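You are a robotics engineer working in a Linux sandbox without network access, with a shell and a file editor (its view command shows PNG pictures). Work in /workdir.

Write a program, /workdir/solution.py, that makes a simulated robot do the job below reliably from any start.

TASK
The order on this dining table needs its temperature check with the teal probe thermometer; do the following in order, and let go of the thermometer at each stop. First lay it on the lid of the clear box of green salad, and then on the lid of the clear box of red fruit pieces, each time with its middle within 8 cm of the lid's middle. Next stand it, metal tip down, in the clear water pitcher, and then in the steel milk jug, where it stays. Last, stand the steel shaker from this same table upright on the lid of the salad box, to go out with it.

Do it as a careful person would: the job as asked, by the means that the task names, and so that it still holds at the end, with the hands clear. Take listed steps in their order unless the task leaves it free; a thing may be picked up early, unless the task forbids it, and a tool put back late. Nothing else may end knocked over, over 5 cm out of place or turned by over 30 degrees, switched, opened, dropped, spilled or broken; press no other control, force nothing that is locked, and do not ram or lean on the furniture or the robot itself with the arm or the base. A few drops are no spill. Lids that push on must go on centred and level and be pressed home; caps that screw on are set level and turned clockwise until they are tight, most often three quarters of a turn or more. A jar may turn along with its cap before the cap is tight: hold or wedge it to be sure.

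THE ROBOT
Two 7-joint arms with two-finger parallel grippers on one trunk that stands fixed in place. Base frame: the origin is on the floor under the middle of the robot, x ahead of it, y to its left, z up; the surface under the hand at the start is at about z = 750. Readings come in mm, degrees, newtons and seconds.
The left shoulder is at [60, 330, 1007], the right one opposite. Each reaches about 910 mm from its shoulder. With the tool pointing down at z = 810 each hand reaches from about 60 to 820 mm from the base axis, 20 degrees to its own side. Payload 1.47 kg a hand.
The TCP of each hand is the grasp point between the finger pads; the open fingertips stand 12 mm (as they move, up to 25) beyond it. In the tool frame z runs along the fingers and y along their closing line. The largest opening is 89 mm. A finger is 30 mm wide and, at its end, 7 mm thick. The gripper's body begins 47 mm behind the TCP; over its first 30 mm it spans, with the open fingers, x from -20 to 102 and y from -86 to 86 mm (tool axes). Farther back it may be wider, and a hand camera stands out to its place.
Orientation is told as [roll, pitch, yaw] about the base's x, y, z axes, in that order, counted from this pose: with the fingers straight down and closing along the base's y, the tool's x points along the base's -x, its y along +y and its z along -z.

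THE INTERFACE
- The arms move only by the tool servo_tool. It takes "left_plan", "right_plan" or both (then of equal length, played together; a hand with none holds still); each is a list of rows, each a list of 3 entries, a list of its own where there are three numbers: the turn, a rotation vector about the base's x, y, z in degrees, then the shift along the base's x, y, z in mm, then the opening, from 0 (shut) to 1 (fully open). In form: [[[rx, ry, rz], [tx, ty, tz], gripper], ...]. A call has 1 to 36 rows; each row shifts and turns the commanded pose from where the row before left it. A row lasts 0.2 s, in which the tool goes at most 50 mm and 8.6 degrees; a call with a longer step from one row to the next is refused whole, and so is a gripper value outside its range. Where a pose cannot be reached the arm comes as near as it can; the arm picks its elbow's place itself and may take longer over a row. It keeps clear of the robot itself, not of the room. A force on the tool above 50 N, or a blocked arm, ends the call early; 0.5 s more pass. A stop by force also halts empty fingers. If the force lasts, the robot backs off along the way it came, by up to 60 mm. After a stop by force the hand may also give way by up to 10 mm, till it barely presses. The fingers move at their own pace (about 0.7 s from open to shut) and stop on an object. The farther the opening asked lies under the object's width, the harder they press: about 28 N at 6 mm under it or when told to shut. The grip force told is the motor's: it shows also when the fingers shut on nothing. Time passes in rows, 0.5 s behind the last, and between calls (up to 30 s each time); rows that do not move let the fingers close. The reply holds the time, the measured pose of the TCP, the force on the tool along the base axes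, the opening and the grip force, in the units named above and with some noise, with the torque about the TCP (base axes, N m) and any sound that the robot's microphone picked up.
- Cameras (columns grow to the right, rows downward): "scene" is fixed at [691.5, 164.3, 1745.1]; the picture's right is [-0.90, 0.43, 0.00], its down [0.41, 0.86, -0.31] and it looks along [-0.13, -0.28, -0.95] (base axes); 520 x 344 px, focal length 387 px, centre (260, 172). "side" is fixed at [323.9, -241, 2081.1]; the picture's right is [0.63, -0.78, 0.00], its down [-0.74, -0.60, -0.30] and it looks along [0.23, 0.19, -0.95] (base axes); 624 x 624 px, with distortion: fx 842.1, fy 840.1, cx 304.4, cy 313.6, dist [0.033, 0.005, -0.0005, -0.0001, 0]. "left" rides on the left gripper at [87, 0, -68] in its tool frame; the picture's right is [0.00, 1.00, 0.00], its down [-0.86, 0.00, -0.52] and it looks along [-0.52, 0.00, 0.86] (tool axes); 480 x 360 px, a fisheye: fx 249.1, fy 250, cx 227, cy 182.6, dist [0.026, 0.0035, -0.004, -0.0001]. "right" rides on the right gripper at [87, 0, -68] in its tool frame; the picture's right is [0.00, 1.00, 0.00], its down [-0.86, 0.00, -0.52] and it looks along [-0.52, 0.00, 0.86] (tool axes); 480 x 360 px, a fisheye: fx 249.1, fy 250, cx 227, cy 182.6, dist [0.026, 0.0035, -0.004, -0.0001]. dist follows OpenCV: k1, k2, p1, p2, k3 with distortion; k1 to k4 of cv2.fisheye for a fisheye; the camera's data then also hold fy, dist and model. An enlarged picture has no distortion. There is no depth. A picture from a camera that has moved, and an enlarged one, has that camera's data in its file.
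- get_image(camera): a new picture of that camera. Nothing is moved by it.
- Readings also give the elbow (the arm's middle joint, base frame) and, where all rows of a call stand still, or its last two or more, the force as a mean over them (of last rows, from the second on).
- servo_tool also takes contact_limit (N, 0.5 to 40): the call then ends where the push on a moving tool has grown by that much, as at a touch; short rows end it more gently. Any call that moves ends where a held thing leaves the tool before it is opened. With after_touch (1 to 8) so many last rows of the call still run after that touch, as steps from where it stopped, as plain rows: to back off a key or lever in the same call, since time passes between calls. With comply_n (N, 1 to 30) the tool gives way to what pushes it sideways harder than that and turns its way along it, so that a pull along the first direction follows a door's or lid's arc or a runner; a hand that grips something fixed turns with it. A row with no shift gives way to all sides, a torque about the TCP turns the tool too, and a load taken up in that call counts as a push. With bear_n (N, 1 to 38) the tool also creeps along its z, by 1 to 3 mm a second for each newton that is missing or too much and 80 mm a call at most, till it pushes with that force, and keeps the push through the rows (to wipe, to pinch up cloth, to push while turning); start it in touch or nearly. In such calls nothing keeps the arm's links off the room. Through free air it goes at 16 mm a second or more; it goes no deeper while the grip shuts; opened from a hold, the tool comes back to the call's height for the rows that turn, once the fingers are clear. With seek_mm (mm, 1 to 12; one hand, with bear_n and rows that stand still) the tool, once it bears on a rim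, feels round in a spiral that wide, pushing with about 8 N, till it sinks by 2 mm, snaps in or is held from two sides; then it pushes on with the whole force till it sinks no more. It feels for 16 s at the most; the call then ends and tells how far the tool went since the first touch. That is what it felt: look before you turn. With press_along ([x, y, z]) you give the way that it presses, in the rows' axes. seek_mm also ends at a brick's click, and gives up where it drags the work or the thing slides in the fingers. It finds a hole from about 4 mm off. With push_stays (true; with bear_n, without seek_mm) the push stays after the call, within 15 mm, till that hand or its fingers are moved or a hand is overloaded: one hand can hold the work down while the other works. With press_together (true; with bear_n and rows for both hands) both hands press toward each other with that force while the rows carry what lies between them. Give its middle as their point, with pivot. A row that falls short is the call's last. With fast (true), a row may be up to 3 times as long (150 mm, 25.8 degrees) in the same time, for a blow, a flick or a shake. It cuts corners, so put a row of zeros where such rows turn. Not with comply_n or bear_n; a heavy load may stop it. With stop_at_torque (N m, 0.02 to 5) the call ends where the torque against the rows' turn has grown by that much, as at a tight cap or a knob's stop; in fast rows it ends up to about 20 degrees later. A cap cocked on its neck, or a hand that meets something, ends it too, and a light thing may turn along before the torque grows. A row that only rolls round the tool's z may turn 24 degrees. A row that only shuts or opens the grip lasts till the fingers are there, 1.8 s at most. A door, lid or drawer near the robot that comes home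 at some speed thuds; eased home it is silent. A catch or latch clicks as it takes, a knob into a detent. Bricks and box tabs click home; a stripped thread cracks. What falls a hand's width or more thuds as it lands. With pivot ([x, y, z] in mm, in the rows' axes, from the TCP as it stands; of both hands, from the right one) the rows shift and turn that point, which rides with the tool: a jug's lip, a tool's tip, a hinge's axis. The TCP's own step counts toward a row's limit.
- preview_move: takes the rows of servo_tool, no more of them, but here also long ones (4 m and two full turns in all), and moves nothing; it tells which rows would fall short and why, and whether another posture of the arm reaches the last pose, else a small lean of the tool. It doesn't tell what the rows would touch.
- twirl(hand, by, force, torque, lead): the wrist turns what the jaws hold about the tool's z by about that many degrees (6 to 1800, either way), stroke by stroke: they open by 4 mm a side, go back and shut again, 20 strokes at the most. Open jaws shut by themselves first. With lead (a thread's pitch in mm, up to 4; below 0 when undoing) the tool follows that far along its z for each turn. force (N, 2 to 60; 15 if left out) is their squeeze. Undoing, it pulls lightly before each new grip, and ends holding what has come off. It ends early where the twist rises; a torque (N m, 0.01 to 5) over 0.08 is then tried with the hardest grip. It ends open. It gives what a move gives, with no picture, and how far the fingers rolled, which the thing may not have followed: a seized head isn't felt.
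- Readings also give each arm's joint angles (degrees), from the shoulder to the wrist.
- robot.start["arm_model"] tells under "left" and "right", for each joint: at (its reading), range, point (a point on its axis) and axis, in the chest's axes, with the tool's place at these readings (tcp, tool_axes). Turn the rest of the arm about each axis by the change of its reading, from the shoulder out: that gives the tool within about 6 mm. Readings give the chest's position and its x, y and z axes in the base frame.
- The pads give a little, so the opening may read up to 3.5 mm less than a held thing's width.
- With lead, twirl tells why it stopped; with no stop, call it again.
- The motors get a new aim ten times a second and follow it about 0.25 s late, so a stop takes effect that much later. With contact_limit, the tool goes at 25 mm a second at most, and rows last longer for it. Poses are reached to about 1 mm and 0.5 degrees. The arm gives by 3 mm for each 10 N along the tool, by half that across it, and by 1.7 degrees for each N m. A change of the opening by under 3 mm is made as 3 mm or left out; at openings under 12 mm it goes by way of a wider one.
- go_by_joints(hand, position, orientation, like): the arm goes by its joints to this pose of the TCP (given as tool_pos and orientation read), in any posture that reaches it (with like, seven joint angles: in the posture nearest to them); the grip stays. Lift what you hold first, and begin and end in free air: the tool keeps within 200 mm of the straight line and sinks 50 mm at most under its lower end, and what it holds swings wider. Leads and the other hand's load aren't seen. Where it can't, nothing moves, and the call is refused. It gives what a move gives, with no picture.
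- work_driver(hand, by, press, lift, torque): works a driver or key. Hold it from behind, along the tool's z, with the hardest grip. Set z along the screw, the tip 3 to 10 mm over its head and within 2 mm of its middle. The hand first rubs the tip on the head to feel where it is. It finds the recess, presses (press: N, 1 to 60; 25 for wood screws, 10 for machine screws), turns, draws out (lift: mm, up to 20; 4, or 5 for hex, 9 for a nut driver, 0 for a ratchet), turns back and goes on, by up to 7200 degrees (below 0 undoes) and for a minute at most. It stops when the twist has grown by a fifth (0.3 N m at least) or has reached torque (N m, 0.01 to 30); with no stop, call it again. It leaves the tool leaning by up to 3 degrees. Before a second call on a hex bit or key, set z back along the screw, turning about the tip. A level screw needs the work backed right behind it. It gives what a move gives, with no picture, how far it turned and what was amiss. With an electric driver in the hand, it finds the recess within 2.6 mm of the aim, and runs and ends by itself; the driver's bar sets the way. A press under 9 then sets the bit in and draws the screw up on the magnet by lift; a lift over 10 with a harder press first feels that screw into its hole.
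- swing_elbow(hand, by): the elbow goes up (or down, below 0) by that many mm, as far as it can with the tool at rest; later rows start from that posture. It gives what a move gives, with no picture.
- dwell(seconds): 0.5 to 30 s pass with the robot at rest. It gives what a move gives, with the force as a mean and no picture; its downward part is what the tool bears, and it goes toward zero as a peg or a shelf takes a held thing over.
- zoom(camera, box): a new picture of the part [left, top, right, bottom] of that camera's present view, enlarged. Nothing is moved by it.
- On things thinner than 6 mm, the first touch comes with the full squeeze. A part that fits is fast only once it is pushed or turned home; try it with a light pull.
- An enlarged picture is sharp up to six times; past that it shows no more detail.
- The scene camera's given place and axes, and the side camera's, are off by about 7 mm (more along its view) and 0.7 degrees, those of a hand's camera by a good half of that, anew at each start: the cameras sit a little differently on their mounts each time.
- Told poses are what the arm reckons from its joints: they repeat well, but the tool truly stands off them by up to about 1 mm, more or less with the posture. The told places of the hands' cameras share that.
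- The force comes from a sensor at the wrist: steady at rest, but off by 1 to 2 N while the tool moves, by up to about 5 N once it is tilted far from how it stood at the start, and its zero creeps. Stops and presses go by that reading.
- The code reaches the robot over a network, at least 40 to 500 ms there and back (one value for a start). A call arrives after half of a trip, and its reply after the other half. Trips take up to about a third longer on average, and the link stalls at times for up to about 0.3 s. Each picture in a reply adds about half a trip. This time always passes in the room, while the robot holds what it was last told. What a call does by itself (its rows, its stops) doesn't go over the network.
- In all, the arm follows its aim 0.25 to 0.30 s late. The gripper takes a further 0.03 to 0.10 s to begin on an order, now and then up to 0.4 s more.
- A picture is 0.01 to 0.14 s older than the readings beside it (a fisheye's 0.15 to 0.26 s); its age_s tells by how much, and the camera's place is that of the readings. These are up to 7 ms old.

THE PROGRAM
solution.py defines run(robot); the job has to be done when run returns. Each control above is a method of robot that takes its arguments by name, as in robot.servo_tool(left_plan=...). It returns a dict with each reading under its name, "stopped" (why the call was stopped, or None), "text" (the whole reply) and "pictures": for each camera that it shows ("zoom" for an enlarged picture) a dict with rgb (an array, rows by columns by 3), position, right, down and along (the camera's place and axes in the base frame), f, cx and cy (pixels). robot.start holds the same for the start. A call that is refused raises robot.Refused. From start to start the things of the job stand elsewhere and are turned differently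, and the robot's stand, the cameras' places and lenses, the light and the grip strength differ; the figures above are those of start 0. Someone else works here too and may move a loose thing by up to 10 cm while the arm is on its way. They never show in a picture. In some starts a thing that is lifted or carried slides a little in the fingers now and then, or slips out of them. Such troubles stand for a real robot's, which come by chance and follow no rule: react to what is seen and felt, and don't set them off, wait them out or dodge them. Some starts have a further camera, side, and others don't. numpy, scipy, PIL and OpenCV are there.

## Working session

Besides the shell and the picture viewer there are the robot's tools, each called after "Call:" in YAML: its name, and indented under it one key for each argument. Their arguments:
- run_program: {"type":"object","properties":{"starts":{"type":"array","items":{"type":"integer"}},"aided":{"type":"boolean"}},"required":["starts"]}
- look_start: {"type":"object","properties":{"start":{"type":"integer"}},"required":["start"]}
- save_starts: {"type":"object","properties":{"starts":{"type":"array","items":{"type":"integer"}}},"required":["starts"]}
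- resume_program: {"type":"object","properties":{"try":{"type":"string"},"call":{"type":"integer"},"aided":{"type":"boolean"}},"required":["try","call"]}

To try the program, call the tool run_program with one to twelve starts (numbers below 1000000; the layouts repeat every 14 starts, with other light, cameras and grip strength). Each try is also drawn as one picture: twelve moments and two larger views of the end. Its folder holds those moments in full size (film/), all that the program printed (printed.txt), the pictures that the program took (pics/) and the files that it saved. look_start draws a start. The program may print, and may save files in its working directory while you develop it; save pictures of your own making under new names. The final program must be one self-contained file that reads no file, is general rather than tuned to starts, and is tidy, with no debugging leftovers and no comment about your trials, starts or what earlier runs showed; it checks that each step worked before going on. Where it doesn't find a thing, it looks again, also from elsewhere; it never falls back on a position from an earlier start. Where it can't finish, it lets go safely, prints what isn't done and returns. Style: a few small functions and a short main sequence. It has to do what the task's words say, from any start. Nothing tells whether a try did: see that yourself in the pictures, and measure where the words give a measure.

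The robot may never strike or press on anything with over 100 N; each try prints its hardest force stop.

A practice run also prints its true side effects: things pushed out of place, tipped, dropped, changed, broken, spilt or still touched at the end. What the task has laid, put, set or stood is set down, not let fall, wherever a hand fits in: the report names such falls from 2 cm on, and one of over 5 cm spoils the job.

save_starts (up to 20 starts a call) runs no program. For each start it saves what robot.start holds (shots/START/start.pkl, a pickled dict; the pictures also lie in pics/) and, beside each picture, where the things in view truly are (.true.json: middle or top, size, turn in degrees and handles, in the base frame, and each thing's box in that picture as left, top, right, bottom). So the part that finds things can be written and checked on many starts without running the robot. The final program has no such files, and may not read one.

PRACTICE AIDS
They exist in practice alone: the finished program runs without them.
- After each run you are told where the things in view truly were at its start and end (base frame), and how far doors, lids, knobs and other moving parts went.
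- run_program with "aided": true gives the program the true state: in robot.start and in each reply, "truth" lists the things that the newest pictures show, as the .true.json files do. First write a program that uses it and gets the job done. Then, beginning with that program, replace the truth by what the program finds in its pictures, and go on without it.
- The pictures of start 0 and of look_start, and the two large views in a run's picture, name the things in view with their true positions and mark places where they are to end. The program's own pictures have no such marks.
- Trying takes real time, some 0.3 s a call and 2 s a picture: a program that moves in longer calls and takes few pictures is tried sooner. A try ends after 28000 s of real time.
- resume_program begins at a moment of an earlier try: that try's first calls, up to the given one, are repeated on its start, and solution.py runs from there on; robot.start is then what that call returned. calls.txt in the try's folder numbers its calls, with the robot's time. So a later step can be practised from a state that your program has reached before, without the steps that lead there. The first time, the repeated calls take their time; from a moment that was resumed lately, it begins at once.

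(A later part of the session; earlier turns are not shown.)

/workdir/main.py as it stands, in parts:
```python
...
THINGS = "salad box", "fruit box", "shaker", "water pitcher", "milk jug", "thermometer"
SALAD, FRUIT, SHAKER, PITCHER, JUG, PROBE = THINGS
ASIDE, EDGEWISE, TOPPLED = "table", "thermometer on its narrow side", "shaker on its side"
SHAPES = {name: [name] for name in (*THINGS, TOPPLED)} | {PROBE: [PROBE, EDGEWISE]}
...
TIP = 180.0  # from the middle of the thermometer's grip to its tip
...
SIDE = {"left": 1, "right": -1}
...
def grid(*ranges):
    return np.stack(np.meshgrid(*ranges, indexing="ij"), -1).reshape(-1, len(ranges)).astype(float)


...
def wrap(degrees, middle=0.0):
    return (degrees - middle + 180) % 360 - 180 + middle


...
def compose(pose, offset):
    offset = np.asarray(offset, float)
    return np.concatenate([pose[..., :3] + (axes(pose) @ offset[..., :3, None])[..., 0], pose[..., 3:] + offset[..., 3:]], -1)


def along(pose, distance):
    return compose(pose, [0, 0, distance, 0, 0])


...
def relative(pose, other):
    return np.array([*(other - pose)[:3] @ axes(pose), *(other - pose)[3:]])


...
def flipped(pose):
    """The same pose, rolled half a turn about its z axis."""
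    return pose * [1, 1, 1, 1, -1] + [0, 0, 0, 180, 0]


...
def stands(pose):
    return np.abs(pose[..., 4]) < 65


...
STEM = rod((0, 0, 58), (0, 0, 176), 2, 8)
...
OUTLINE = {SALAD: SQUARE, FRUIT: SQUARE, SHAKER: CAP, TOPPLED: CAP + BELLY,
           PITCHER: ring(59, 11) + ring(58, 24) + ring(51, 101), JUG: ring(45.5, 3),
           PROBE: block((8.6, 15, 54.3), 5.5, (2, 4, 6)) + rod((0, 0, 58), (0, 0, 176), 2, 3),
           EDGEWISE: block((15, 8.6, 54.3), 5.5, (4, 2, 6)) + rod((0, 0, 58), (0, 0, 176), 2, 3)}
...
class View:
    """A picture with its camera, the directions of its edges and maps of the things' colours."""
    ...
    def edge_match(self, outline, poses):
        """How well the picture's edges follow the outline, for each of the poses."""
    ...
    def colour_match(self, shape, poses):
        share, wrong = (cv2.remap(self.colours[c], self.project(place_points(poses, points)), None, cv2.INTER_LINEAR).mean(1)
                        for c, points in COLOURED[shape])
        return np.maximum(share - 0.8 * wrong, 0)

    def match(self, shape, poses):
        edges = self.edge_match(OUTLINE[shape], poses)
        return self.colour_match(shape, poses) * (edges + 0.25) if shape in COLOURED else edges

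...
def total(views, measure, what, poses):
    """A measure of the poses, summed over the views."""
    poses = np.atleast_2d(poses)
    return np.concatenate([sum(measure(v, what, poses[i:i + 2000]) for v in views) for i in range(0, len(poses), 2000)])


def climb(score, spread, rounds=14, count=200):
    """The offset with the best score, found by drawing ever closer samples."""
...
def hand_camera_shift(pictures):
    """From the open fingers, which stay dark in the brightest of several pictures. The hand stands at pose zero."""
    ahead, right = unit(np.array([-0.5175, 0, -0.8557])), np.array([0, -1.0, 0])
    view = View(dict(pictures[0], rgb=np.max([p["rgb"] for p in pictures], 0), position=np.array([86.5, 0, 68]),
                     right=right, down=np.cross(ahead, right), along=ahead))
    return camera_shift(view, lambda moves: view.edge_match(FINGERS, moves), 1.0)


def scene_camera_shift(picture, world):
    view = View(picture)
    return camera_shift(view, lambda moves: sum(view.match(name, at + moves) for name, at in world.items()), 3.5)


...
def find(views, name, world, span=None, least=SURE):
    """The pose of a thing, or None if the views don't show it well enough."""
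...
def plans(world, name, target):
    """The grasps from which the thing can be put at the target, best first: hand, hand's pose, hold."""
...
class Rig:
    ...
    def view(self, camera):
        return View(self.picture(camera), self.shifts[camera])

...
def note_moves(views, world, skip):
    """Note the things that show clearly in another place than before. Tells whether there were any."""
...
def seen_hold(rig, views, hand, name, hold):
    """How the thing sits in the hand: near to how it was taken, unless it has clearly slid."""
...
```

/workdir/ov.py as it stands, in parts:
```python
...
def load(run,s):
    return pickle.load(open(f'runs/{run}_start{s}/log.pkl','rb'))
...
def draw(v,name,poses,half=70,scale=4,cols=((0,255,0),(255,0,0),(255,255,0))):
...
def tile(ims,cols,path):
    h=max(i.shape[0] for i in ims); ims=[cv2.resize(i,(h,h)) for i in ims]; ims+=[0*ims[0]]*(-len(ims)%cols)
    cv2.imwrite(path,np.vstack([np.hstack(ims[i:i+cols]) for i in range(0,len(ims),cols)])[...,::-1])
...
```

Call:
resume_program:
  try: "029_start121"
  call: 138
  aided: true

```text
start 121: the program ran to its end; ended at 316 s after 3 calls; force stops 0; side effects: shaker tipped; shaker was dropped, not set down; oregano shaker was let fall 10 cm into its place; picture: runs/032_start121/film.png
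truly, at the start (base frame, mm): probe thermometer middle [410.0, -54.0, 760.0], turned 15.0 degrees; salad box middle [631.0, 166.0, 780.0], turned 131.0 degrees; fruit box middle [365.0, 172.0, 780.0], turned 62.0 degrees; water pitcher top [540.0, -200.0, 754.0], turned -100.0 degrees; oregano shaker middle [440.0, 330.0, 815.0], turned 0.0 degrees; water pitcher middle [540.0, -229.0, 830.0], turned 0.0 degrees; milk jug middle [693.0, -65.0, 825.0], turned -11.0 degrees
truly, at the end (base frame, mm): probe thermometer middle [690.0, -33.0, 859.0], turned 146.0 degrees; salad box middle [631.0, 166.0, 780.0], turned 131.0 degrees; fruit box middle [365.0, 172.0, 780.0], turned 62.0 degrees; oregano shaker middle [465.0, 296.0, 784.0], turned 66.0 degrees; milk jug middle [693.0, -65.0, 825.0], turned -11.0 degrees
clock: 315.0
left_tool_pos: [349.8, 450.1, 1119.8]
left_orientation: [0.0, 62.0, 130.2]
left_contact_force: [0.9, 1.0, 0.2]
left_ft_torque: [-0.05, 0.1, -0.22]
left_width: 54.1
left_gripper_force: 0.1
left_joint angles: [15.8, -64.8, -52.4, 141.1, 13.2, 67.5, -76.2]
left_elbow: [-170.9, 438.9, 1160.9]
right_tool_pos: [568.6, 220.0, 962.4]
right_orientation: [-0.1, 29.8, -133.2]
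right_contact_force: [-0.6, 0.3, -0.3]
right_ft_torque: [0.01, -0.08, -0.04]
right_width: 0.0
right_gripper_force: 21.0
right_joint angles: [48.3, 36.6, -1.4, 78.0, 1.0, 35.6, -0.1]
right_elbow: [205.2, -169.0, 1210.9]
right joints allow a turn about the tool's z of: [200.0, -200.0]
chest position: [0.2, 0.0, 1007.0]
chest axes: [[1.0, 0.0, 0.0], [0.0, 1.0, 0.0], [0.0, 0.0, 1.0]]
stopped in row 9 (right hand): the held thing left the tool; the commanded pose is now the measured one
left [349.8, 450.1, 1119.8, -49.8, 62.0] 54.1
right [568.6, 220.0, 962.4, 46.8, 29.8] 0.0
thermometer [665.6, -17.1, 914.3, -33.2, 27.8]
salad box [631.0, 166.0, 810.0, 131.0, 0.0]
fruit box [365.0, 172.0, 810.0, 62.0, 0.0]
shaker [465.0, 296.0, 828.0, 0.0, 93.0]
milk jug [698.6, -36.5, 900.0, -101.2, 0.0]
tip [735.8, -63.0, 755.0, -33.2, 27.8]
hold left [81.8, 60.3, 591.5, 16.6, -34.2] [81.8, 60.3, 591.5, 196.6, -89.8]
hold right [-116.4, 232.9, -11.2, -80.0, -2.0] [-116.4, 232.9, -11.2, 100.0, -57.6]
```

```bash
cd /workdir && cat > rp.py <<'E'
import json,glob,os
from ov import *
def pic(d,i,cam=None):
    f=glob.glob(f'runs/{d}/pics/{i:03d}_*.json')[0]; p=json.load(open(f)); p['rgb']=cv2.imread(f[:-5]+'.png')[...,::-1].copy(); p['cam']=f.split('_')[-1][:-5]; p['position']=np.array(p['position']); p['id']=i
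    return p
def ids(d): return sorted(int(os.path.basename(f)[:3]) for f in glob.glob(f'runs/{d}/pics/*.json') if os.path.basename(f)[:3]!='000')
def setup(d):
    c=f'/tmp/setup_{d}.pkl'
    if os.path.exists(c): return pickle.load(open(c,'rb'))
    I=ids(d); P=[pic(d,i) for i in I[:7]]
    sh={h:hand_camera_shift([p for p in P if p['cam']==h]) for h in SIDE}
    V=[View(p,sh[p['cam']]) for p in P[:6]]; w={}
    for n in THINGS: w[n]=find(V,n,w)
    sh['scene']=scene_camera_shift(P[6],w)
    pickle.dump((sh,w),open(c,'wb')); return sh,w
def views(d,last):
    sh,w=setup(d); return [View(p,sh[p['cam']]) for p in (pic(d,i) for i in range(last-2,last+1))]
r=lambda v: None if v is None else np.round(np.asarray(v,float),1).tolist()
E
cat > t1.py <<'E'
from rp import *
d='029_start116'; sh,w=setup(d); print({k:r(v) for k,v in sh.items()}); print({k:r(v) for k,v in w.items()})
V=views(d,100)
class R:
    state={'right_width':32.0}
    def pose(s,h): return np.array([478.1, -241.9, 1149.2, -39.8, -24.4])
w[PROBE]=find(views(d,89),PROBE,w); print(r(w[PROBE]))
pl=plans(w,PROBE,PITCHER)[0]; print(pl[0],r(pl[1]),r(pl[2])); hold=pl[2]
s=seen_hold(R(),V,'right',PROBE,hold); print('seen',r(s))
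pose=R().pose(0); T=np.array([478.7, -242.4, 1099.4, -40.8, 25.5])
for p in (T,compose(pose,hold),compose(pose,s)):
    print([ (round(float(v.edge_match(OUTLINE[PROBE],p[None])[0]),2), round(float(v.colour_match(PROBE,p[None])[0]),2), round(float(v.edge_match(STEM,p[None])[0]),2)) for v in V])
w2=dict(w); print(note_moves(V,w2,PROBE))
tile([draw(v,PROBE,[T,compose(pose,s)],*a) for v,a in zip(V,((40,6),(180,2),(40,6)))],3,'/tmp/o.png')
E
python t1.py
```

```text
{'left': [-1.1, 1.8, 6.6], 'right': [2.2, -0.6, 1.7], 'scene': [23.6, 21.8, -14.8]}
{'salad box': [677.8, 78.9, 810.0, 25.4, 0.0], 'fruit box': [533.5, 22.9, 810.0, -1.3, 0.0], 'shaker': [439.1, 233.3, 859.0, 0.0, 0.0], 'water pitcher': [542.4, -295.5, 910.0, 272.0, 0.0], 'milk jug': [724.2, -154.8, 900.0, 336.0, 0.0], 'thermometer': [357.4, -208.3, 760.0, 70.3, 90.0]}
[537.9, 3.8, 820.0, 100.0, 90.0]
right [545.8, -41.2, 841.3, 100.0, 40.0] [21.3, -0.0, 45.6, 0.0, 50.0]
seen [29.1, 0.3, 77.9, -1.2, 27.1]
[(0.19, 0.08, 0.48), (0.7, 0.75, 0.61), (-0.3, 0.19, -0.14)]
[(0.21, 0.11, 0.57), (0.6, 0.76, 0.4), (-0.26, 0.23, -0.11)]
[(0.14, 0.0, 0.37), (0.64, 1.0, 1.47), (-0.02, 0.0, 0.64)]
False
```

View /tmp/o.png

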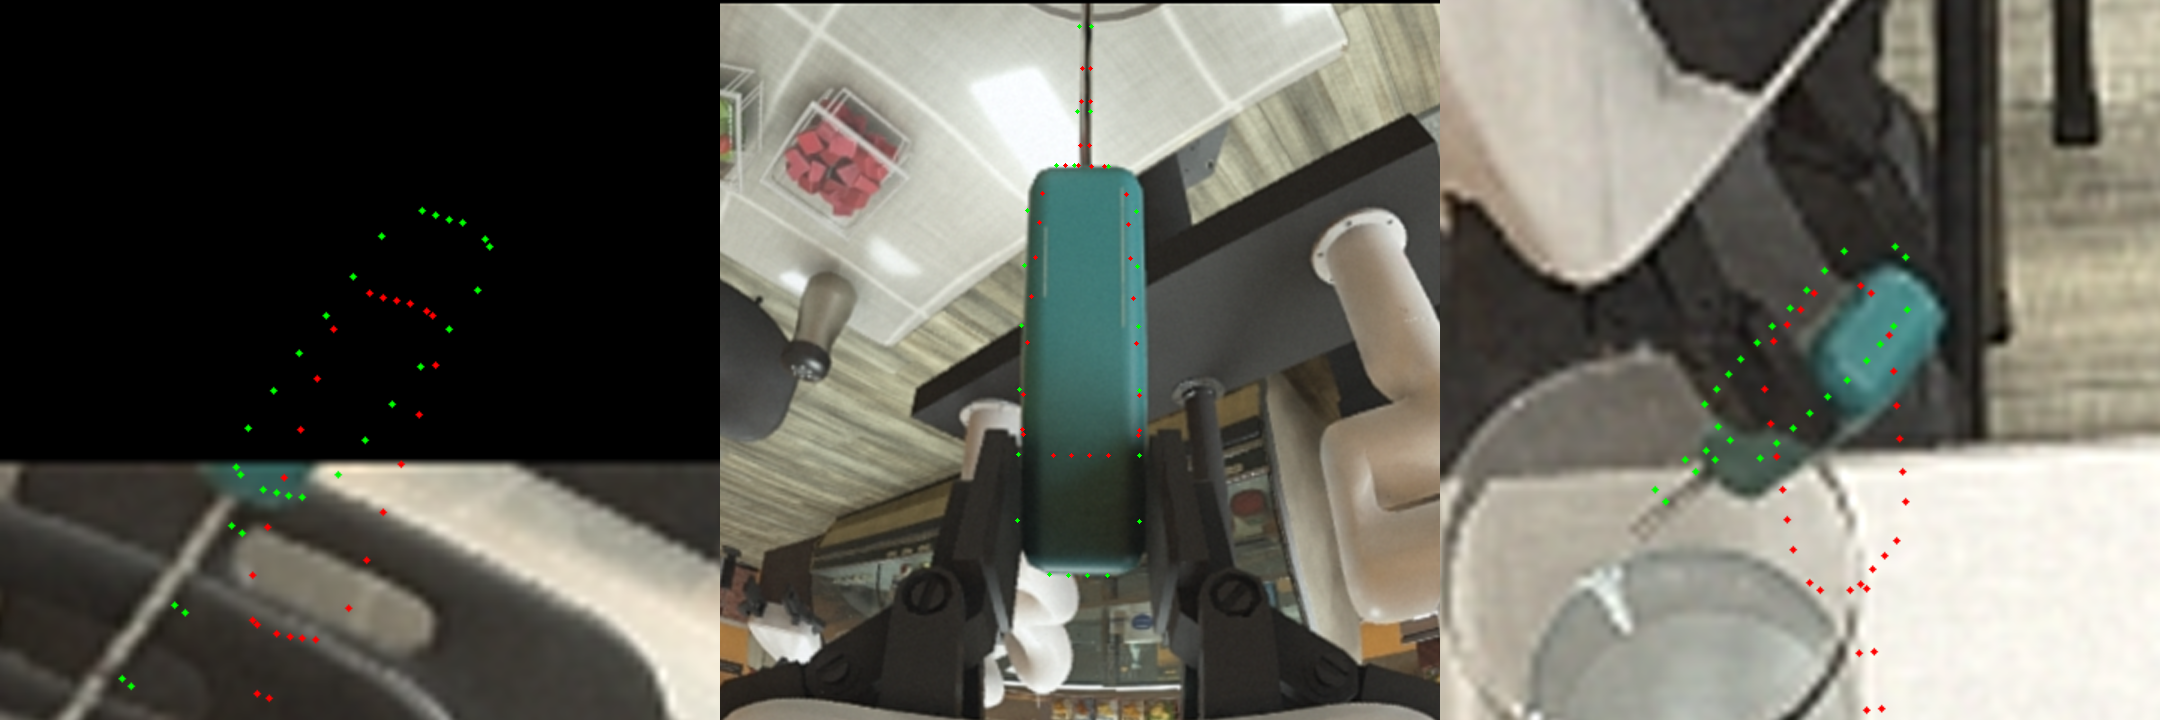

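```bash
cd /workdir && grep -l "seen_hold\|hover" ev*.py; cat ev8.py; ls -d runs/*/log.pkl | sed 's/_start.*//' | uniq -c | tr '\n' ' '
```

```text
ev10.py
ev2.py
ev3.py
ev4.py
ev6.py
import sys,glob,time,pickle,os
from main import *
runs=[d for p in sys.argv[2:] for d in sorted(glob.glob(f'runs/{p}_start*')) if os.path.exists(d+'/log.pkl')][int(sys.argv[1])::2]
for d in runs:
    D=pickle.load(open(d+'/log.pkl','rb'))
    for c in D['calls']:
        if c['f']!='find' or c['name']!=PROBE: continue
        e=D['log'][c['ids'][-1]]
        if not any(t['name']=='probe thermometer' and 'centre' in t for j in c['ids'] for t in D['log'][j]['truth'] or []): continue
        T=e['true'][PROBE]; V=[View(D['log'][j]['pic'], D['shifts'][D['log'][j]['cam']]) for j in c['ids']]; t=time.process_time()
        if T[2] < 830: continue
        out=find(V,PROBE,c['world'],c['span'] or None)
        def err(o):
            if o is None: return np.full(5,99.)
            x=o-T; x[3]=wrap(x[3]); return x
        print(d[5:],c['ids'][0],T.round(),'old',err(c['out']).round(1),'new',err(out).round(1),'CAUGHT'*int(out is not None and is_caught(out)),'BAD'*int(np.abs(err(out)).max()>7),round(time.process_time()-t),flush=True)
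     12 runs/005       4 runs/006       8 runs/008       3 runs/009      11 runs/010      11 runs/011       3 runs/013      12 runs/014       3 runs/016       1 runs/017       1 runs/018       1 runs/019       1 runs/020       8 runs/021       1 runs/022       1 runs/023       1 runs/024       1 runs/025       1 runs/026       8 runs/027      12 runs/028       1 runs/030       1 runs/031       1 runs/032 
```

```bash
cd /workdir && cat ev10.py
```

```text
import pickle, numpy as np, sys, glob, types, time
from main import *
for f in sorted(glob.glob('runs/0[12]*/log.pkl'))[int(sys.argv[1])::2]:
    D = pickle.load(open(f,'rb'))
    if 'calls' not in D or 'shifts' not in D: continue
    L, S = D['log'], D['shifts']
    for c in D['calls']:
        if c['f'] != 'hover' or c['name'] != SHAKER or not stands(c['goal']): continue
        es = [L[i] for i in c['ids']]; pose, hold = c['pose'], c['hold']
        if SHAKER not in es[-1].get('true', {}) or np.abs(es[-1]['poses'][c['hand']] - pose).max() > 3: continue
        T = es[-1]['true'][SHAKER]
        views = [View(e['pic'], S[e['cam']]) for e in es]; t=time.time()
        h = seen_hold(types.SimpleNamespace(pose=lambda h: pose, state={c['hand']+'_width':63}), views, c['hand'], SHAKER, hold)
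        p = compose(pose,h)
        print(f[5:-8], 'd', (h-hold).round(1), 'tilt', p[4].round(1), 'true', T[4], 'centre err', (along(p,44)-raised(T,-44))[:3].round(1), round(time.time()-t,1), flush=True)
```

```bash
cd /workdir && cat > mk11.py <<'E'
import re
from rp import *
out=[]
for f in sorted(glob.glob('runs/0[12]*/log.pkl')):
    D=pickle.load(open(f,'rb'))
    if 'calls' not in D or 'shifts' not in D: continue
    L,S=D['log'],D['shifts']; taken=[]; cur=None
    for l in open(f[:-7]+'notes.txt'):
        m=re.match(r"\S+ -> .*: (\(.*\)) t=",l)
        if m: cur=np.array(eval(m.group(1))[2])
        if l.startswith('  lower'): taken.append(cur)
    H=[c for c in D['calls'] if c['f']=='hover']
    if len(H)!=len(taken): print('skip',f); continue
    for c,t in zip(H,taken):
        if c['name']!=PROBE or t is None: continue
        es=[L[i] for i in c['ids']]; pose=c['pose']
        if np.abs(es[-1]['poses'][c['hand']]-pose).max()>3: continue
        if not any(x['name']=='probe thermometer' and 'centre' in x for e in es for x in e['truth'] or []): continue
        T=es[-1]['true'][PROBE]; T=T if abs(wrap(T[3]-pose[3]))<90 else flipped(T); th=relative(pose,T); th[3]=wrap(th[3])
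        out.append(dict(src=f[5:-8]+':%d'%c['ids'][0],pics=[(e['pic'],S[e['cam']],e['cam']) for e in es],hand=c['hand'],pose=pose,hold=t,true=th,stands=bool(stands(c['goal']))))
        if np.abs(th-t).max()>5.5: print(out[-1]['src'],out[-1]['stands'],r(t),r(th-t))
d='029_start116'; sh,w=setup(d); P=[pic(d,i) for i in (98,99,100)]
out.append(dict(src=d,pics=[(p,sh[p['cam']],p['cam']) for p in P],hand='right',pose=np.array([478.1,-241.9,1149.2,-39.8,-24.4]),hold=np.array([21.3,0,45.6,0,50]),true=np.array([21.3,0.1,45,-1,49.9]),stands=True))
pickle.dump(out,open('holds.pkl','wb')); print(len(out),sum(o['stands'] for o in out))
E
python mk11.py
```

```text
010_start27:17 False [6.7, 0.0, 22.6, 0.0, -103.6] [-1.3, -0.0, 1.5, -0.0, -5.5]
010_start27:53 True [0.0, -0.0, 50.0, 0.0, 0.0] [6.4, -0.3, -12.4, -1.8, -4.4]
011_start39:21 False [-12.7, 0.0, 17.7, 0.0, 75.0] [-0.6, 0.2, 6.3, 0.1, 5.7]
011_start39:31 True [15.6, 0.0, 49.9, 0.0, 40.0] [-3.9, -0.2, 4.0, 0.2, -6.8]
011_start39:37 True [15.6, 0.0, 49.9, 0.0, 40.0] [-3.5, 0.5, 8.8, 0.1, -10.0]
014_start58:31 True [15.6, -0.0, 49.9, 0.0, 40.0] [-3.1, -0.2, 3.3, 1.3, -5.9]
014_start66:44 True [18.5, -0.0, 47.9, 0.0, 45.0] [-3.6, -0.7, 4.1, 0.7, -6.6]
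016_start105:18 False [25.5, -0.0, 54.9, 0.0, -135.0] [-4.4, 0.5, 2.9, -0.4, -6.0]
016_start105:28 False [-10.9, -0.0, 17.6, 0.0, -95.0] [-0.8, 0.1, 4.5, -0.0, 5.7]
016_start106:11 False [3.9, -0.0, 25.4, 0.0, -115.0] [-7.7, -0.1, 0.5, -0.1, 1.1]
028_start88:11 False [6.6, -0.0, 22.9, 0.0, -105.0] [3.1, -0.5, 8.7, 0.1, -5.2]
028_start91:34 True [15.6, 0.0, 49.9, 0.0, 40.0] [-2.8, 0.0, 5.2, -1.3, -6.3]
222 103
```

```bash
cd /workdir && cat > ev11.py <<'E'
from rp import *
import time
C=[c for c in pickle.load(open('holds.pkl','rb')) if c['stands']]
def make(kind):
    def est(views,pose,hold):
        shape=PROBE
        def score(holds):
            poses=compose(pose,holds)
            if 'sm' in kind: return total(views,View.match,shape,poses)+total(views,View.stem_match,shape,poses)*(1 if 'sm1' in kind else 0.5)
            if 'edge' in kind: return total(views,View.match,shape,poses)+total(views,View.edge_match,STEM,poses)/4
            if 'plain' in kind: return total(views,View.match,shape,poses)
            return total(views,View.match,shape,poses)+total(views,View.edge_match,STEM,poses)/2
        holds=hold+grid(range(-32,33,4),[0],range(-16,37,4),[0],range(-28,29,4))
        if 'near' in kind: holds=hold+grid(range(-20,21,4),[0],range(-16,21,4),[0],range(-20,21,4))
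        same,slid=(s+climb(lambda d:score(s+d)-0.006*(d*d).sum(1),[2,1,2,1,2]) for s in (hold,holds[np.argmax(score(holds))]))
        return slid if score(slid)>1.15*score(same) else same
    return est
V=[[View(p,s) for p,s,_ in c['pics']] for c in C]
for kind in sys.argv[1:]:
    est=make(kind); rng=np.random.default_rng(1); A=[];B=[];B0=[]; t=time.time()
    for c,v in zip(C,V):
        tip=lambda h: along(compose(c['pose'],h),TIP)[:3]; e=lambda h: np.linalg.norm(tip(h)-tip(c['true']))
        A.append(e(est(v,c['pose'],c['hold'])))
        p=c['true']*[1,0,1,0,1]-[rng.uniform(-12,12),0,rng.uniform(-5,16),0,rng.uniform(-16,8)]
        B0.append(e(p)); B.append(e(est(v,c['pose'],p)))
    q=lambda x: np.percentile(x,[50,80,90,97,100]).round(1).tolist()
    print(kind,'real',q(A),'116:',round(A[-1],1),'slid',q(B),'from',q(B0),[c['src'] for c,a in zip(C,A) if a>15],round(time.time()-t),flush=True)
E
(python ev11.py old near plain edge > /tmp/a.txt & python ev11.py sm sm1 near_plain > /tmp/b.txt; wait; cat /tmp/a.txt /tmp/b.txt)
```

```text
Still running in the background as job /tmp/bash_jobs.1000/f9fe50077d8a (pid 5258).
```

```bash
cat /tmp/a.txt /tmp/b.txt
```

```text
old real [3.2, 5.4, 6.9, 12.1, 90.7] 116: 90.7 slid [4.6, 10.3, 13.4, 22.6, 90.6] from [23.4, 38.6, 46.4, 52.1, 58.8] ['013_start54:45', '029_start116'] 126
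near real [3.2, 5.4, 6.9, 11.5, 19.1] 116: 8.9 slid [4.6, 9.8, 12.1, 15.1, 34.0] from [23.4, 38.6, 46.4, 52.1, 58.8] ['013_start54:45'] 97
plain real [3.3, 5.6, 7.4, 10.2, 54.8] 116: 3.7 slid [7.2, 16.2, 25.2, 47.1, 92.0] from [23.4, 38.6, 46.4, 52.1, 58.8] ['014_start65:37', '016_start109:48'] 87
edge real [2.8, 5.0, 6.4, 11.1, 91.8] 116: 91.8 slid [4.6, 10.2, 13.0, 22.6, 92.0] from [23.4, 38.6, 46.4, 52.1, 58.8] ['013_start54:45', '016_start109:48', '029_start116'] 128
sm real [3.1, 5.1, 6.5, 19.7, 92.0] 116: 92.0 slid [5.9, 15.4, 25.3, 55.4, 92.0] from [23.4, 38.6, 46.4, 52.1, 58.8] ['014_start65:37', '016_start109:48', '028_start94:31', '029_start116'] 389
sm1 real [3.3, 5.4, 7.5, 19.2, 97.4] 116: 97.4 slid [6.8, 24.4, 37.4, 81.7, 90.8] from [23.4, 38.6, 46.4, 52.1, 58.8] ['014_start65:37', '016_start109:48', '028_start94:31', '029_start116'] 387
near_plain real [3.3, 5.6, 7.4, 10.2, 56.1] 116: 3.7 slid [6.2, 13.6, 18.0, 25.2, 49.9] from [23.4, 38.6, 46.4, 52.1, 58.8] ['014_start65:37', '016_start109:48'] 61
```

```bash
cd /workdir && cat > t2.py <<'E'
from rp import *
d='029_start118'; sh,w=setup(d); print({k:r(v) for k,v in sh.items()}); print({k:r(v) for k,v in w.items()})
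T=np.array([333.6, -110.2, 766.0, 20.9, 90.0]); ims=[]
print([i for i in ids(d) if 100<i<216])
for last,span in ((105,None),(117,150),(120,None),(131,150),(139,None),(151,150),(161,None),(187,150),(196,None),(207,150)):
    V=views(d,last); at=find(V,PROBE,w,span); w2=dict(w)
    print(last,r(at),'moves',note_moves(V,w2,PROBE), [[round(float(v.match(s,p[None])[0]),2) for v in V] for s,p in ((EDGEWISE,T),(EDGEWISE,at),(PROBE,at))],flush=True)
    w[PROBE]=at
    if not span:
        p=plans(w,PROBE,PITCHER)[:3]; print('   ',[(h,r(g),r(o)) for h,g,o in p])
    v=min(V,key=lambda v:np.linalg.norm(v.eye-T[:3])); ims.append(draw(v,EDGEWISE,[at,T],130,2))
tile(ims,4,'/tmp/o.png')
E
python t2.py
```

```text
{'left': [-1.9, 3.1, 6.3], 'right': [-3.5, -1.7, -7.5], 'scene': [8.2, 3.8, -4.8]}
{'salad box': [688.8, 56.1, 810.0, 26.6, 0.0], 'fruit box': [377.7, 41.0, 810.0, 42.6, 0.0], 'shaker': [439.2, 231.9, 859.0, 0.0, 0.0], 'water pitcher': [541.6, -293.0, 910.0, 270.0, 0.0], 'milk jug': [733.2, -183.8, 900.0, 266.0, 0.0], 'thermometer': [408.1, -113.1, 760.0, 272.2, 90.0]}
[103, 104, 105, 115, 116, 117, 118, 119, 120, 129, 130, 131, 133, 137, 138, 139, 149, 150, 151, 153, 159, 160, 161, 168, 169, 172, 173, 176, 177, 178, 185, 186, 187, 189, 194, 195, 196, 205, 206, 207, 209, 214, 215]
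105 [337.7, -109.0, 766.0, 200.9, 90.0] moves False [[0.52, 1.12, 1.01], [0.81, 1.02, 1.13], [0.77, 0.34, 0.45]]
    [('right', [362.4, -99.6, 785.5, 20.9, -10.0], [-22.7, -0.0, 23.8, 0.0, -80.0]), ('right', [361.7, -99.8, 784.5, 20.9, -5.0], [-24.0, 0.0, 20.7, 0.0, -85.0]), ('right', [373.8, -95.2, 784.5, 20.9, -5.0], [-36.9, -0.0, 21.8, 0.0, -85.0])]
117 [338.0, -107.4, 766.0, 20.0, 90.0] moves False [[0.54, 1.09, 0.44], [0.98, 0.94, 0.38], [0.9, 0.1, 0.13]]
120 [337.9, -107.5, 766.0, 20.0, 90.0] moves False [[0.55, 1.08, 0.44], [0.97, 0.95, 0.38], [0.9, 0.09, 0.13]]
    [('right', [301.6, -120.7, 784.5, 200.0, -5.0], [-36.9, 0.0, 21.8, 0.0, -85.0]), ('right', [300.8, -121.0, 785.5, 200.0, -10.0], [-35.5, 0.0, 26.1, 0.0, -80.0]), ('right', [313.8, -116.3, 784.5, 200.0, -5.0], [-24.0, -0.0, 20.7, 0.0, -85.0])]
131 [338.0, -108.4, 766.0, 21.3, 90.0] moves False [[0.54, 1.39, 0.99], [0.95, 1.17, 1.0], [0.91, 0.44, 0.36]]
139 [337.8, -108.6, 766.0, 21.6, 90.0] moves False [[0.53, 1.42, 0.98], [0.92, 1.21, 1.0], [0.87, 0.51, 0.37]]
    [('left', [327.8, -112.5, 784.5, -158.4, -5.0], [-9.0, -0.0, 19.4, 0.0, -85.0])]
151 [333.1, -113.1, 766.0, 20.7, 90.0] moves False [[0.58, 1.17, 0.67], [1.51, 1.26, 0.69], [0.58, 1.1, 0.44]]
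161 [350.0, -145.3, 760.0, 34.2, 90.0] moves False [[0.0, 0.0, 0.0], [0.7, 0.99, 0.2], [1.59, 1.16, 0.26]]
    [('left', [341.2, -151.3, 778.5, -145.8, -5.0], [-9.0, -0.0, 19.4, 0.0, -85.0])]
187 [349.4, -144.7, 760.0, 34.3, 90.0] moves False [[0.0, 0.0, 0.0], [0.53, 1.02, 0.29], [1.59, 1.11, 0.5]]
196 [352.1, -151.2, 760.0, 40.1, 90.0] moves False [[0.0, 0.0, 0.0], [0.54, 0.84, 0.35], [1.6, 1.1, 0.6]]
    [('left', [343.9, -158.1, 778.5, -139.9, -5.0], [-9.0, 0.0, 19.4, 0.0, -85.0])]
207 [352.0, -150.6, 760.0, 40.2, 90.0] moves False [[0.0, 0.0, 0.0], [0.56, 0.81, 0.38], [1.67, 0.9, 0.98]]
```

View /tmp/o.png

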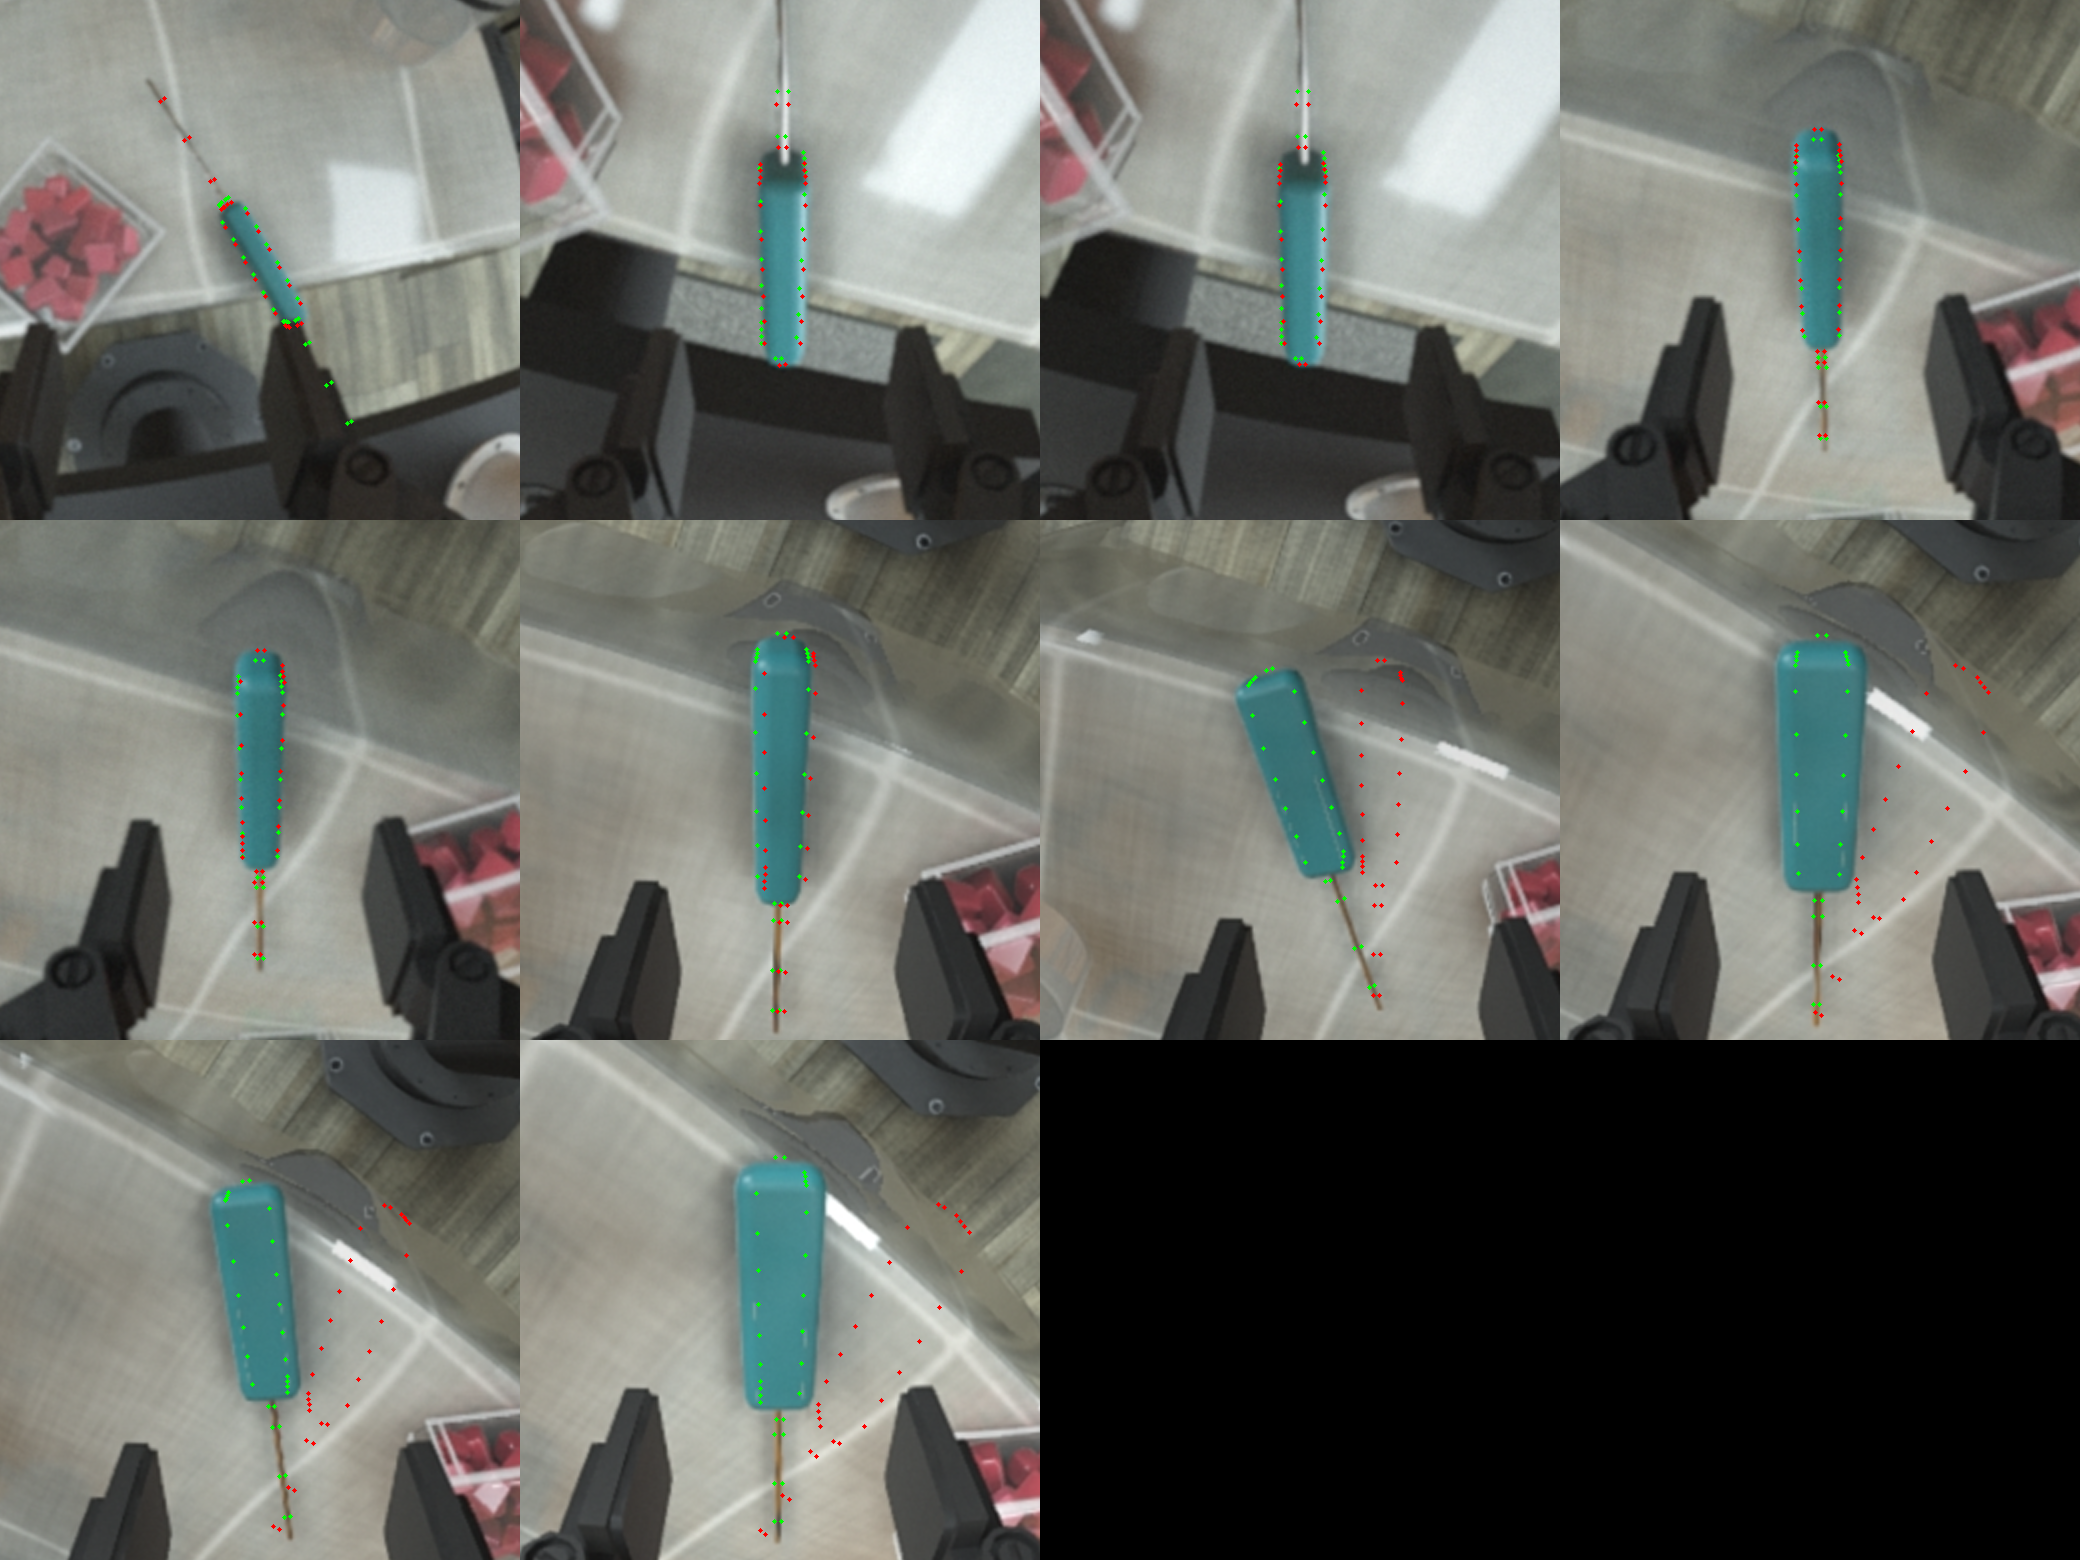

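Call:
resume_program:
  try: "029_start118"
  call: 130
  aided: true

```text
start 118: the program ran to its end; ended at 312 s after 3 calls; force stops 0; side effects: probe is still touched; picture: runs/033_start118/film.png
truly, at the start (base frame, mm): probe thermometer middle [410.0, -175.0, 760.0], turned 92.0 degrees; salad box middle [687.0, 56.0, 780.0], turned 117.0 degrees; fruit box middle [375.0, 42.0, 780.0], turned -139.0 degrees; water pitcher top [540.0, -300.0, 754.0], turned -100.0 degrees; oregano shaker middle [440.0, 230.0, 815.0], turned 0.0 degrees; water pitcher middle [540.0, -329.0, 830.0], turned 0.0 degrees; milk jug middle [730.0, -216.0, 825.0], turned -6.0 degrees
truly, at the end (base frame, mm): probe thermometer middle [393.0, -90.0, 766.0], turned -159.0 degrees; salad box middle [687.0, 56.0, 780.0], turned 117.0 degrees; fruit box middle [375.0, 43.0, 780.0], turned -139.0 degrees; water pitcher top [540.0, -300.0, 754.0], turned -100.0 degrees; oregano shaker middle [440.0, 230.0, 815.0], turned 0.0 degrees; water pitcher middle [540.0, -329.0, 830.0], turned 0.0 degrees; milk jug middle [730.0, -216.0, 825.0], turned -6.0 degrees
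clock: 310.4
left_tool_pos: [323.4, -117.7, 784.9]
left_orientation: [0.2, -5.1, 20.7]
left_contact_force: [0.0, 0.0, -0.2]
left_mean force: [0.02, -0.01, -0.21]
left_ft_torque: [0.01, 0.03, 0.0]
left_width: 20.0
left_gripper_force: 26.9
left_joint angles: [-3.4, 76.6, 85.9, 111.2, -82.8, 84.7, -52.4]
left_elbow: [349.2, 295.0, 1071.1]
right_tool_pos: [349.4, -450.3, 1119.5]
right_orientation: [0.2, 62.2, -129.8]
right_contact_force: [0.1, 0.0, 0.5]
right_mean force: [0.11, -0.06, 0.38]
right_ft_torque: [-0.03, 0.06, 0.01]
right_width: 54.0
right_gripper_force: 0.0
right_joint angles: [-15.7, -39.0, -36.0, 138.2, 40.6, 83.1, -102.2]
right_elbow: [-94.0, -319.1, 1260.9]
left joints allow a turn about the tool's z of: [120.0, -230.0]
chest position: [-0.1, 0.0, 1006.9]
chest axes: [[1.0, 0.0, 0.0], [0.0, 1.0, 0.0], [0.0, 0.0, 1.0]]
left [323.4, -117.7, 784.9, -159.3, -5.1] 20.0
right [349.4, -450.3, 1119.5, 50.0, 62.2] 54.0
thermometer [335.0, -113.4, 766.0, 22.0, 90.0]
salad box [687.0, 56.0, 810.0, 117.0, 0.0]
fruit box [375.0, 43.0, 810.0, -139.0, 0.0]
shaker [440.0, 230.0, 859.0, 0.0, 0.0]
water pitcher [540.0, -300.0, 910.0, -90.0, 0.0]
milk jug [732.8, -187.1, 900.0, -95.6, 0.0]
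tip [502.0, -46.1, 766.0, 22.0, 90.0]
hold left [-10.7, -0.1, 19.9, 181.2, 95.1] [-10.7, -0.1, 19.9, 361.2, -84.9]
hold right [-196.6, -227.5, 385.1, -28.1, 27.8] [-196.6, -227.5, 385.1, 151.9, -152.2]
```

Call:
resume_program:
  try: "029_start118"
  call: 165
  aided: true

```text
start 118: the program ran to its end; ended at 395 s after 3 calls; force stops 0; side effects: none; picture: runs/034_start118/film.png
truly, at the start (base frame, mm): probe thermometer middle [410.0, -175.0, 760.0], turned 92.0 degrees; salad box middle [687.0, 56.0, 780.0], turned 117.0 degrees; fruit box middle [375.0, 42.0, 780.0], turned -139.0 degrees; water pitcher top [540.0, -300.0, 754.0], turned -100.0 degrees; oregano shaker middle [440.0, 230.0, 815.0], turned 0.0 degrees; water pitcher middle [540.0, -329.0, 830.0], turned 0.0 degrees; milk jug middle [730.0, -216.0, 825.0], turned -6.0 degrees
truly, at the end (base frame, mm): probe thermometer middle [396.0, -84.0, 760.0], turned -124.0 degrees; salad box middle [687.0, 56.0, 780.0], turned 117.0 degrees; fruit box middle [375.0, 43.0, 780.0], turned -139.0 degrees; water pitcher top [540.0, -300.0, 754.0], turned -100.0 degrees; milk jug top [733.0, -187.0, 754.0], turned -126.0 degrees; oregano shaker middle [440.0, 230.0, 815.0], turned 0.0 degrees; water pitcher middle [540.0, -329.0, 830.0], turned 0.0 degrees; milk jug middle [730.0, -216.0, 825.0], turned -6.0 degrees
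clock: 393.9
left_tool_pos: [339.9, -150.9, 820.0]
left_orientation: [0.0, -5.0, 34.4]
left_contact_force: [0.6, 0.1, -0.7]
left_ft_torque: [0.01, 0.09, -0.01]
left_width: 0.0
left_gripper_force: 17.7
left_joint angles: [3.1, 77.7, 89.7, 100.3, -81.3, 91.2, -42.5]
left_elbow: [343.1, 262.0, 1069.0]
right_tool_pos: [350.1, -449.8, 1119.8]
right_orientation: [0.3, 62.0, -129.8]
right_contact_force: [-0.1, 0.0, 0.0]
right_ft_torque: [-0.01, 0.01, -0.01]
right_width: 88.8
right_gripper_force: 0.1
right_joint angles: [-15.6, -39.1, -35.9, 138.2, 40.4, 82.9, -101.9]
right_elbow: [-94.9, -319.1, 1261.0]
left joints allow a turn about the tool's z of: [130.0, -220.0]
chest position: [-0.1, 0.0, 1006.9]
chest axes: [[1.0, 0.0, 0.0], [0.0, 1.0, 0.0], [0.0, 0.0, 1.0]]
stopped in row 3 (left hand): the held thing left the tool; the commanded pose is now the measured one
left [339.9, -150.9, 820.0, -145.6, -5.0] 0.0
right [350.1, -449.8, 1119.8, 49.9, 62.0] 88.8
thermometer [360.9, -135.7, 760.0, 55.8, 90.0]
salad box [687.0, 56.0, 810.0, 117.0, 0.0]
fruit box [375.0, 43.0, 810.0, -139.0, 0.0]
shaker [440.0, 230.0, 859.0, 0.0, 0.0]
water pitcher [540.0, -300.0, 910.0, -90.0, 0.0]
milk jug [732.8, -187.1, 900.0, -95.6, 0.0]
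tip [462.0, 13.2, 760.0, 55.8, 90.0]
hold left [-20.6, 0.7, 62.0, 201.4, 95.0] [-20.6, 0.7, 62.0, 381.4, -85.0]
hold right [-201.6, -193.9, 387.3, 5.9, 28.0] [-201.6, -193.9, 387.3, 185.9, -152.0]
```

```bash
cd /workdir && cat > t3.py <<'E'
from rp import *
d='029_start118'; sh,w=setup(d); ims=[]
for i,at in ((133,[338.0, -108.4, 766.0, 21.3, 90.0]),(153,[333.1, -113.1, 766.0, 20.7, 90.0]),(189,[349.4, -144.7, 760.0, 34.3, 90.0])):
    p=pic(d,i); view=View(p,sh[p['cam']]); at=flipped(np.array(at))
    for shape in SHAPES[PROBE]:
        offset = climb(lambda d: view.edge_match(OUTLINE[shape], compose(at, d)), [2, 2, 2, 0, 0]); now=compose(at,offset)[None]
        print(i,shape,r(offset),view.edge_match(OUTLINE[shape], now),view.colour_match(shape, now))
    ims.append(draw(view,EDGEWISE,[at,now[0]],160,2))
tile(ims,3,'/tmp/o.png')
E
python t3.py
```

```text
133 thermometer [-1.2, -5.2, 0.8, 0.0, 0.0] [0.5029898] [0.465578]
133 thermometer on its narrow side [-4.9, -0.4, -9.9, 0.0, 0.0] [1.00465469] [0.9237773]
153 thermometer [2.5, -2.9, -0.8, 0.0, 0.0] [0.54931246] [0.45154968]
153 thermometer on its narrow side [-7.2, 0.2, -2.5, 0.0, 0.0] [1.14551773] [0.9130151]
189 thermometer [0.4, 1.0, 0.0, 0.0, 0.0] [1.51143036] [1.]
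189 thermometer on its narrow side [1.6, 5.9, 3.6, 0.0, 0.0] [0.50154826] [1.]
```

View /tmp/o.png

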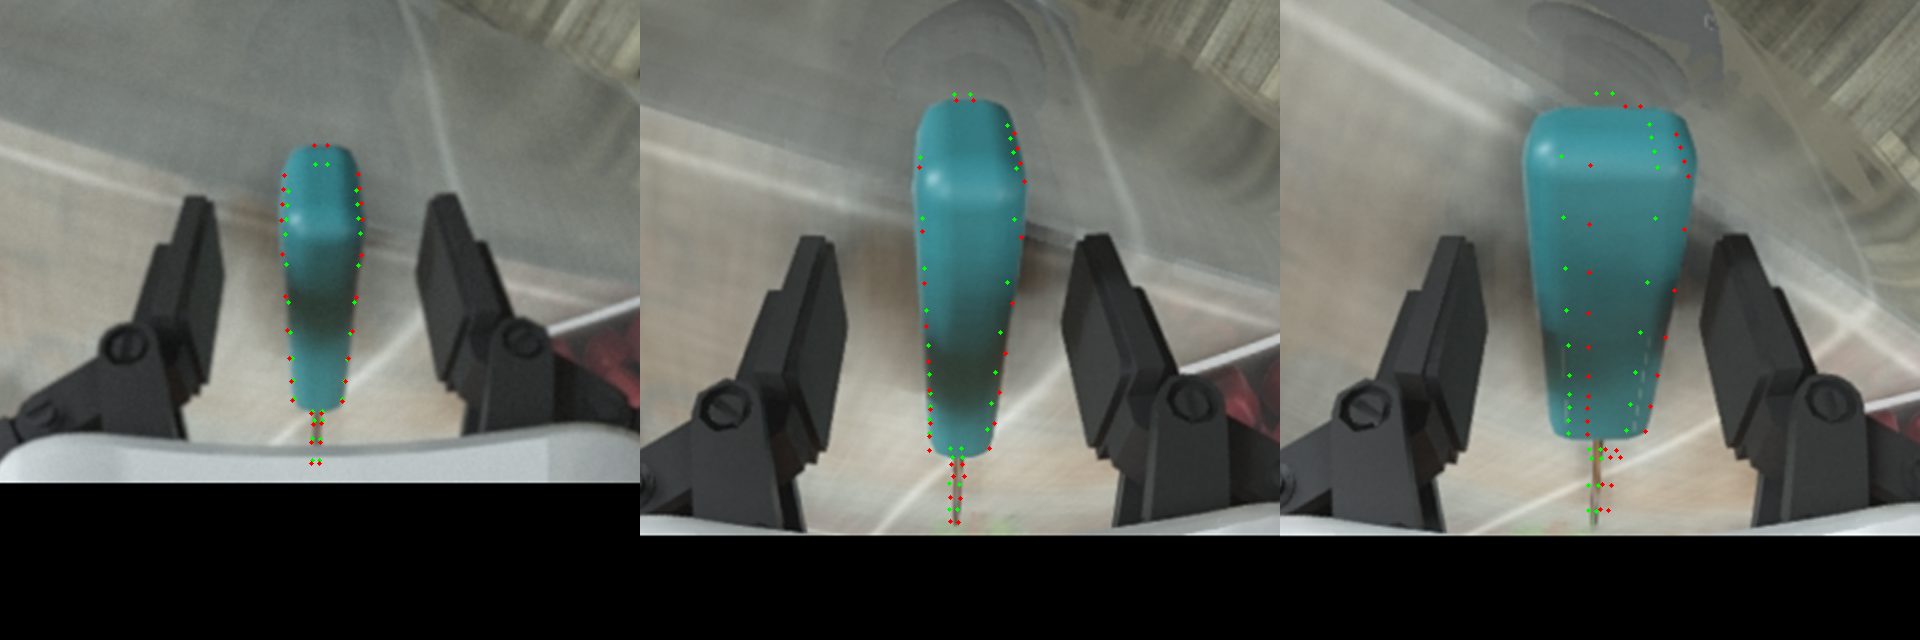

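```bash
cd /workdir && diff main.py main_v26.py && echo same; wc -l solution.py main.py; ls runs | tail -8
```

```text
same
  981 solution.py
  883 main.py
 1864 total
029_start121
029_start122
029_start123
030_start118
031_start116
032_start121
033_start118
034_start118
```

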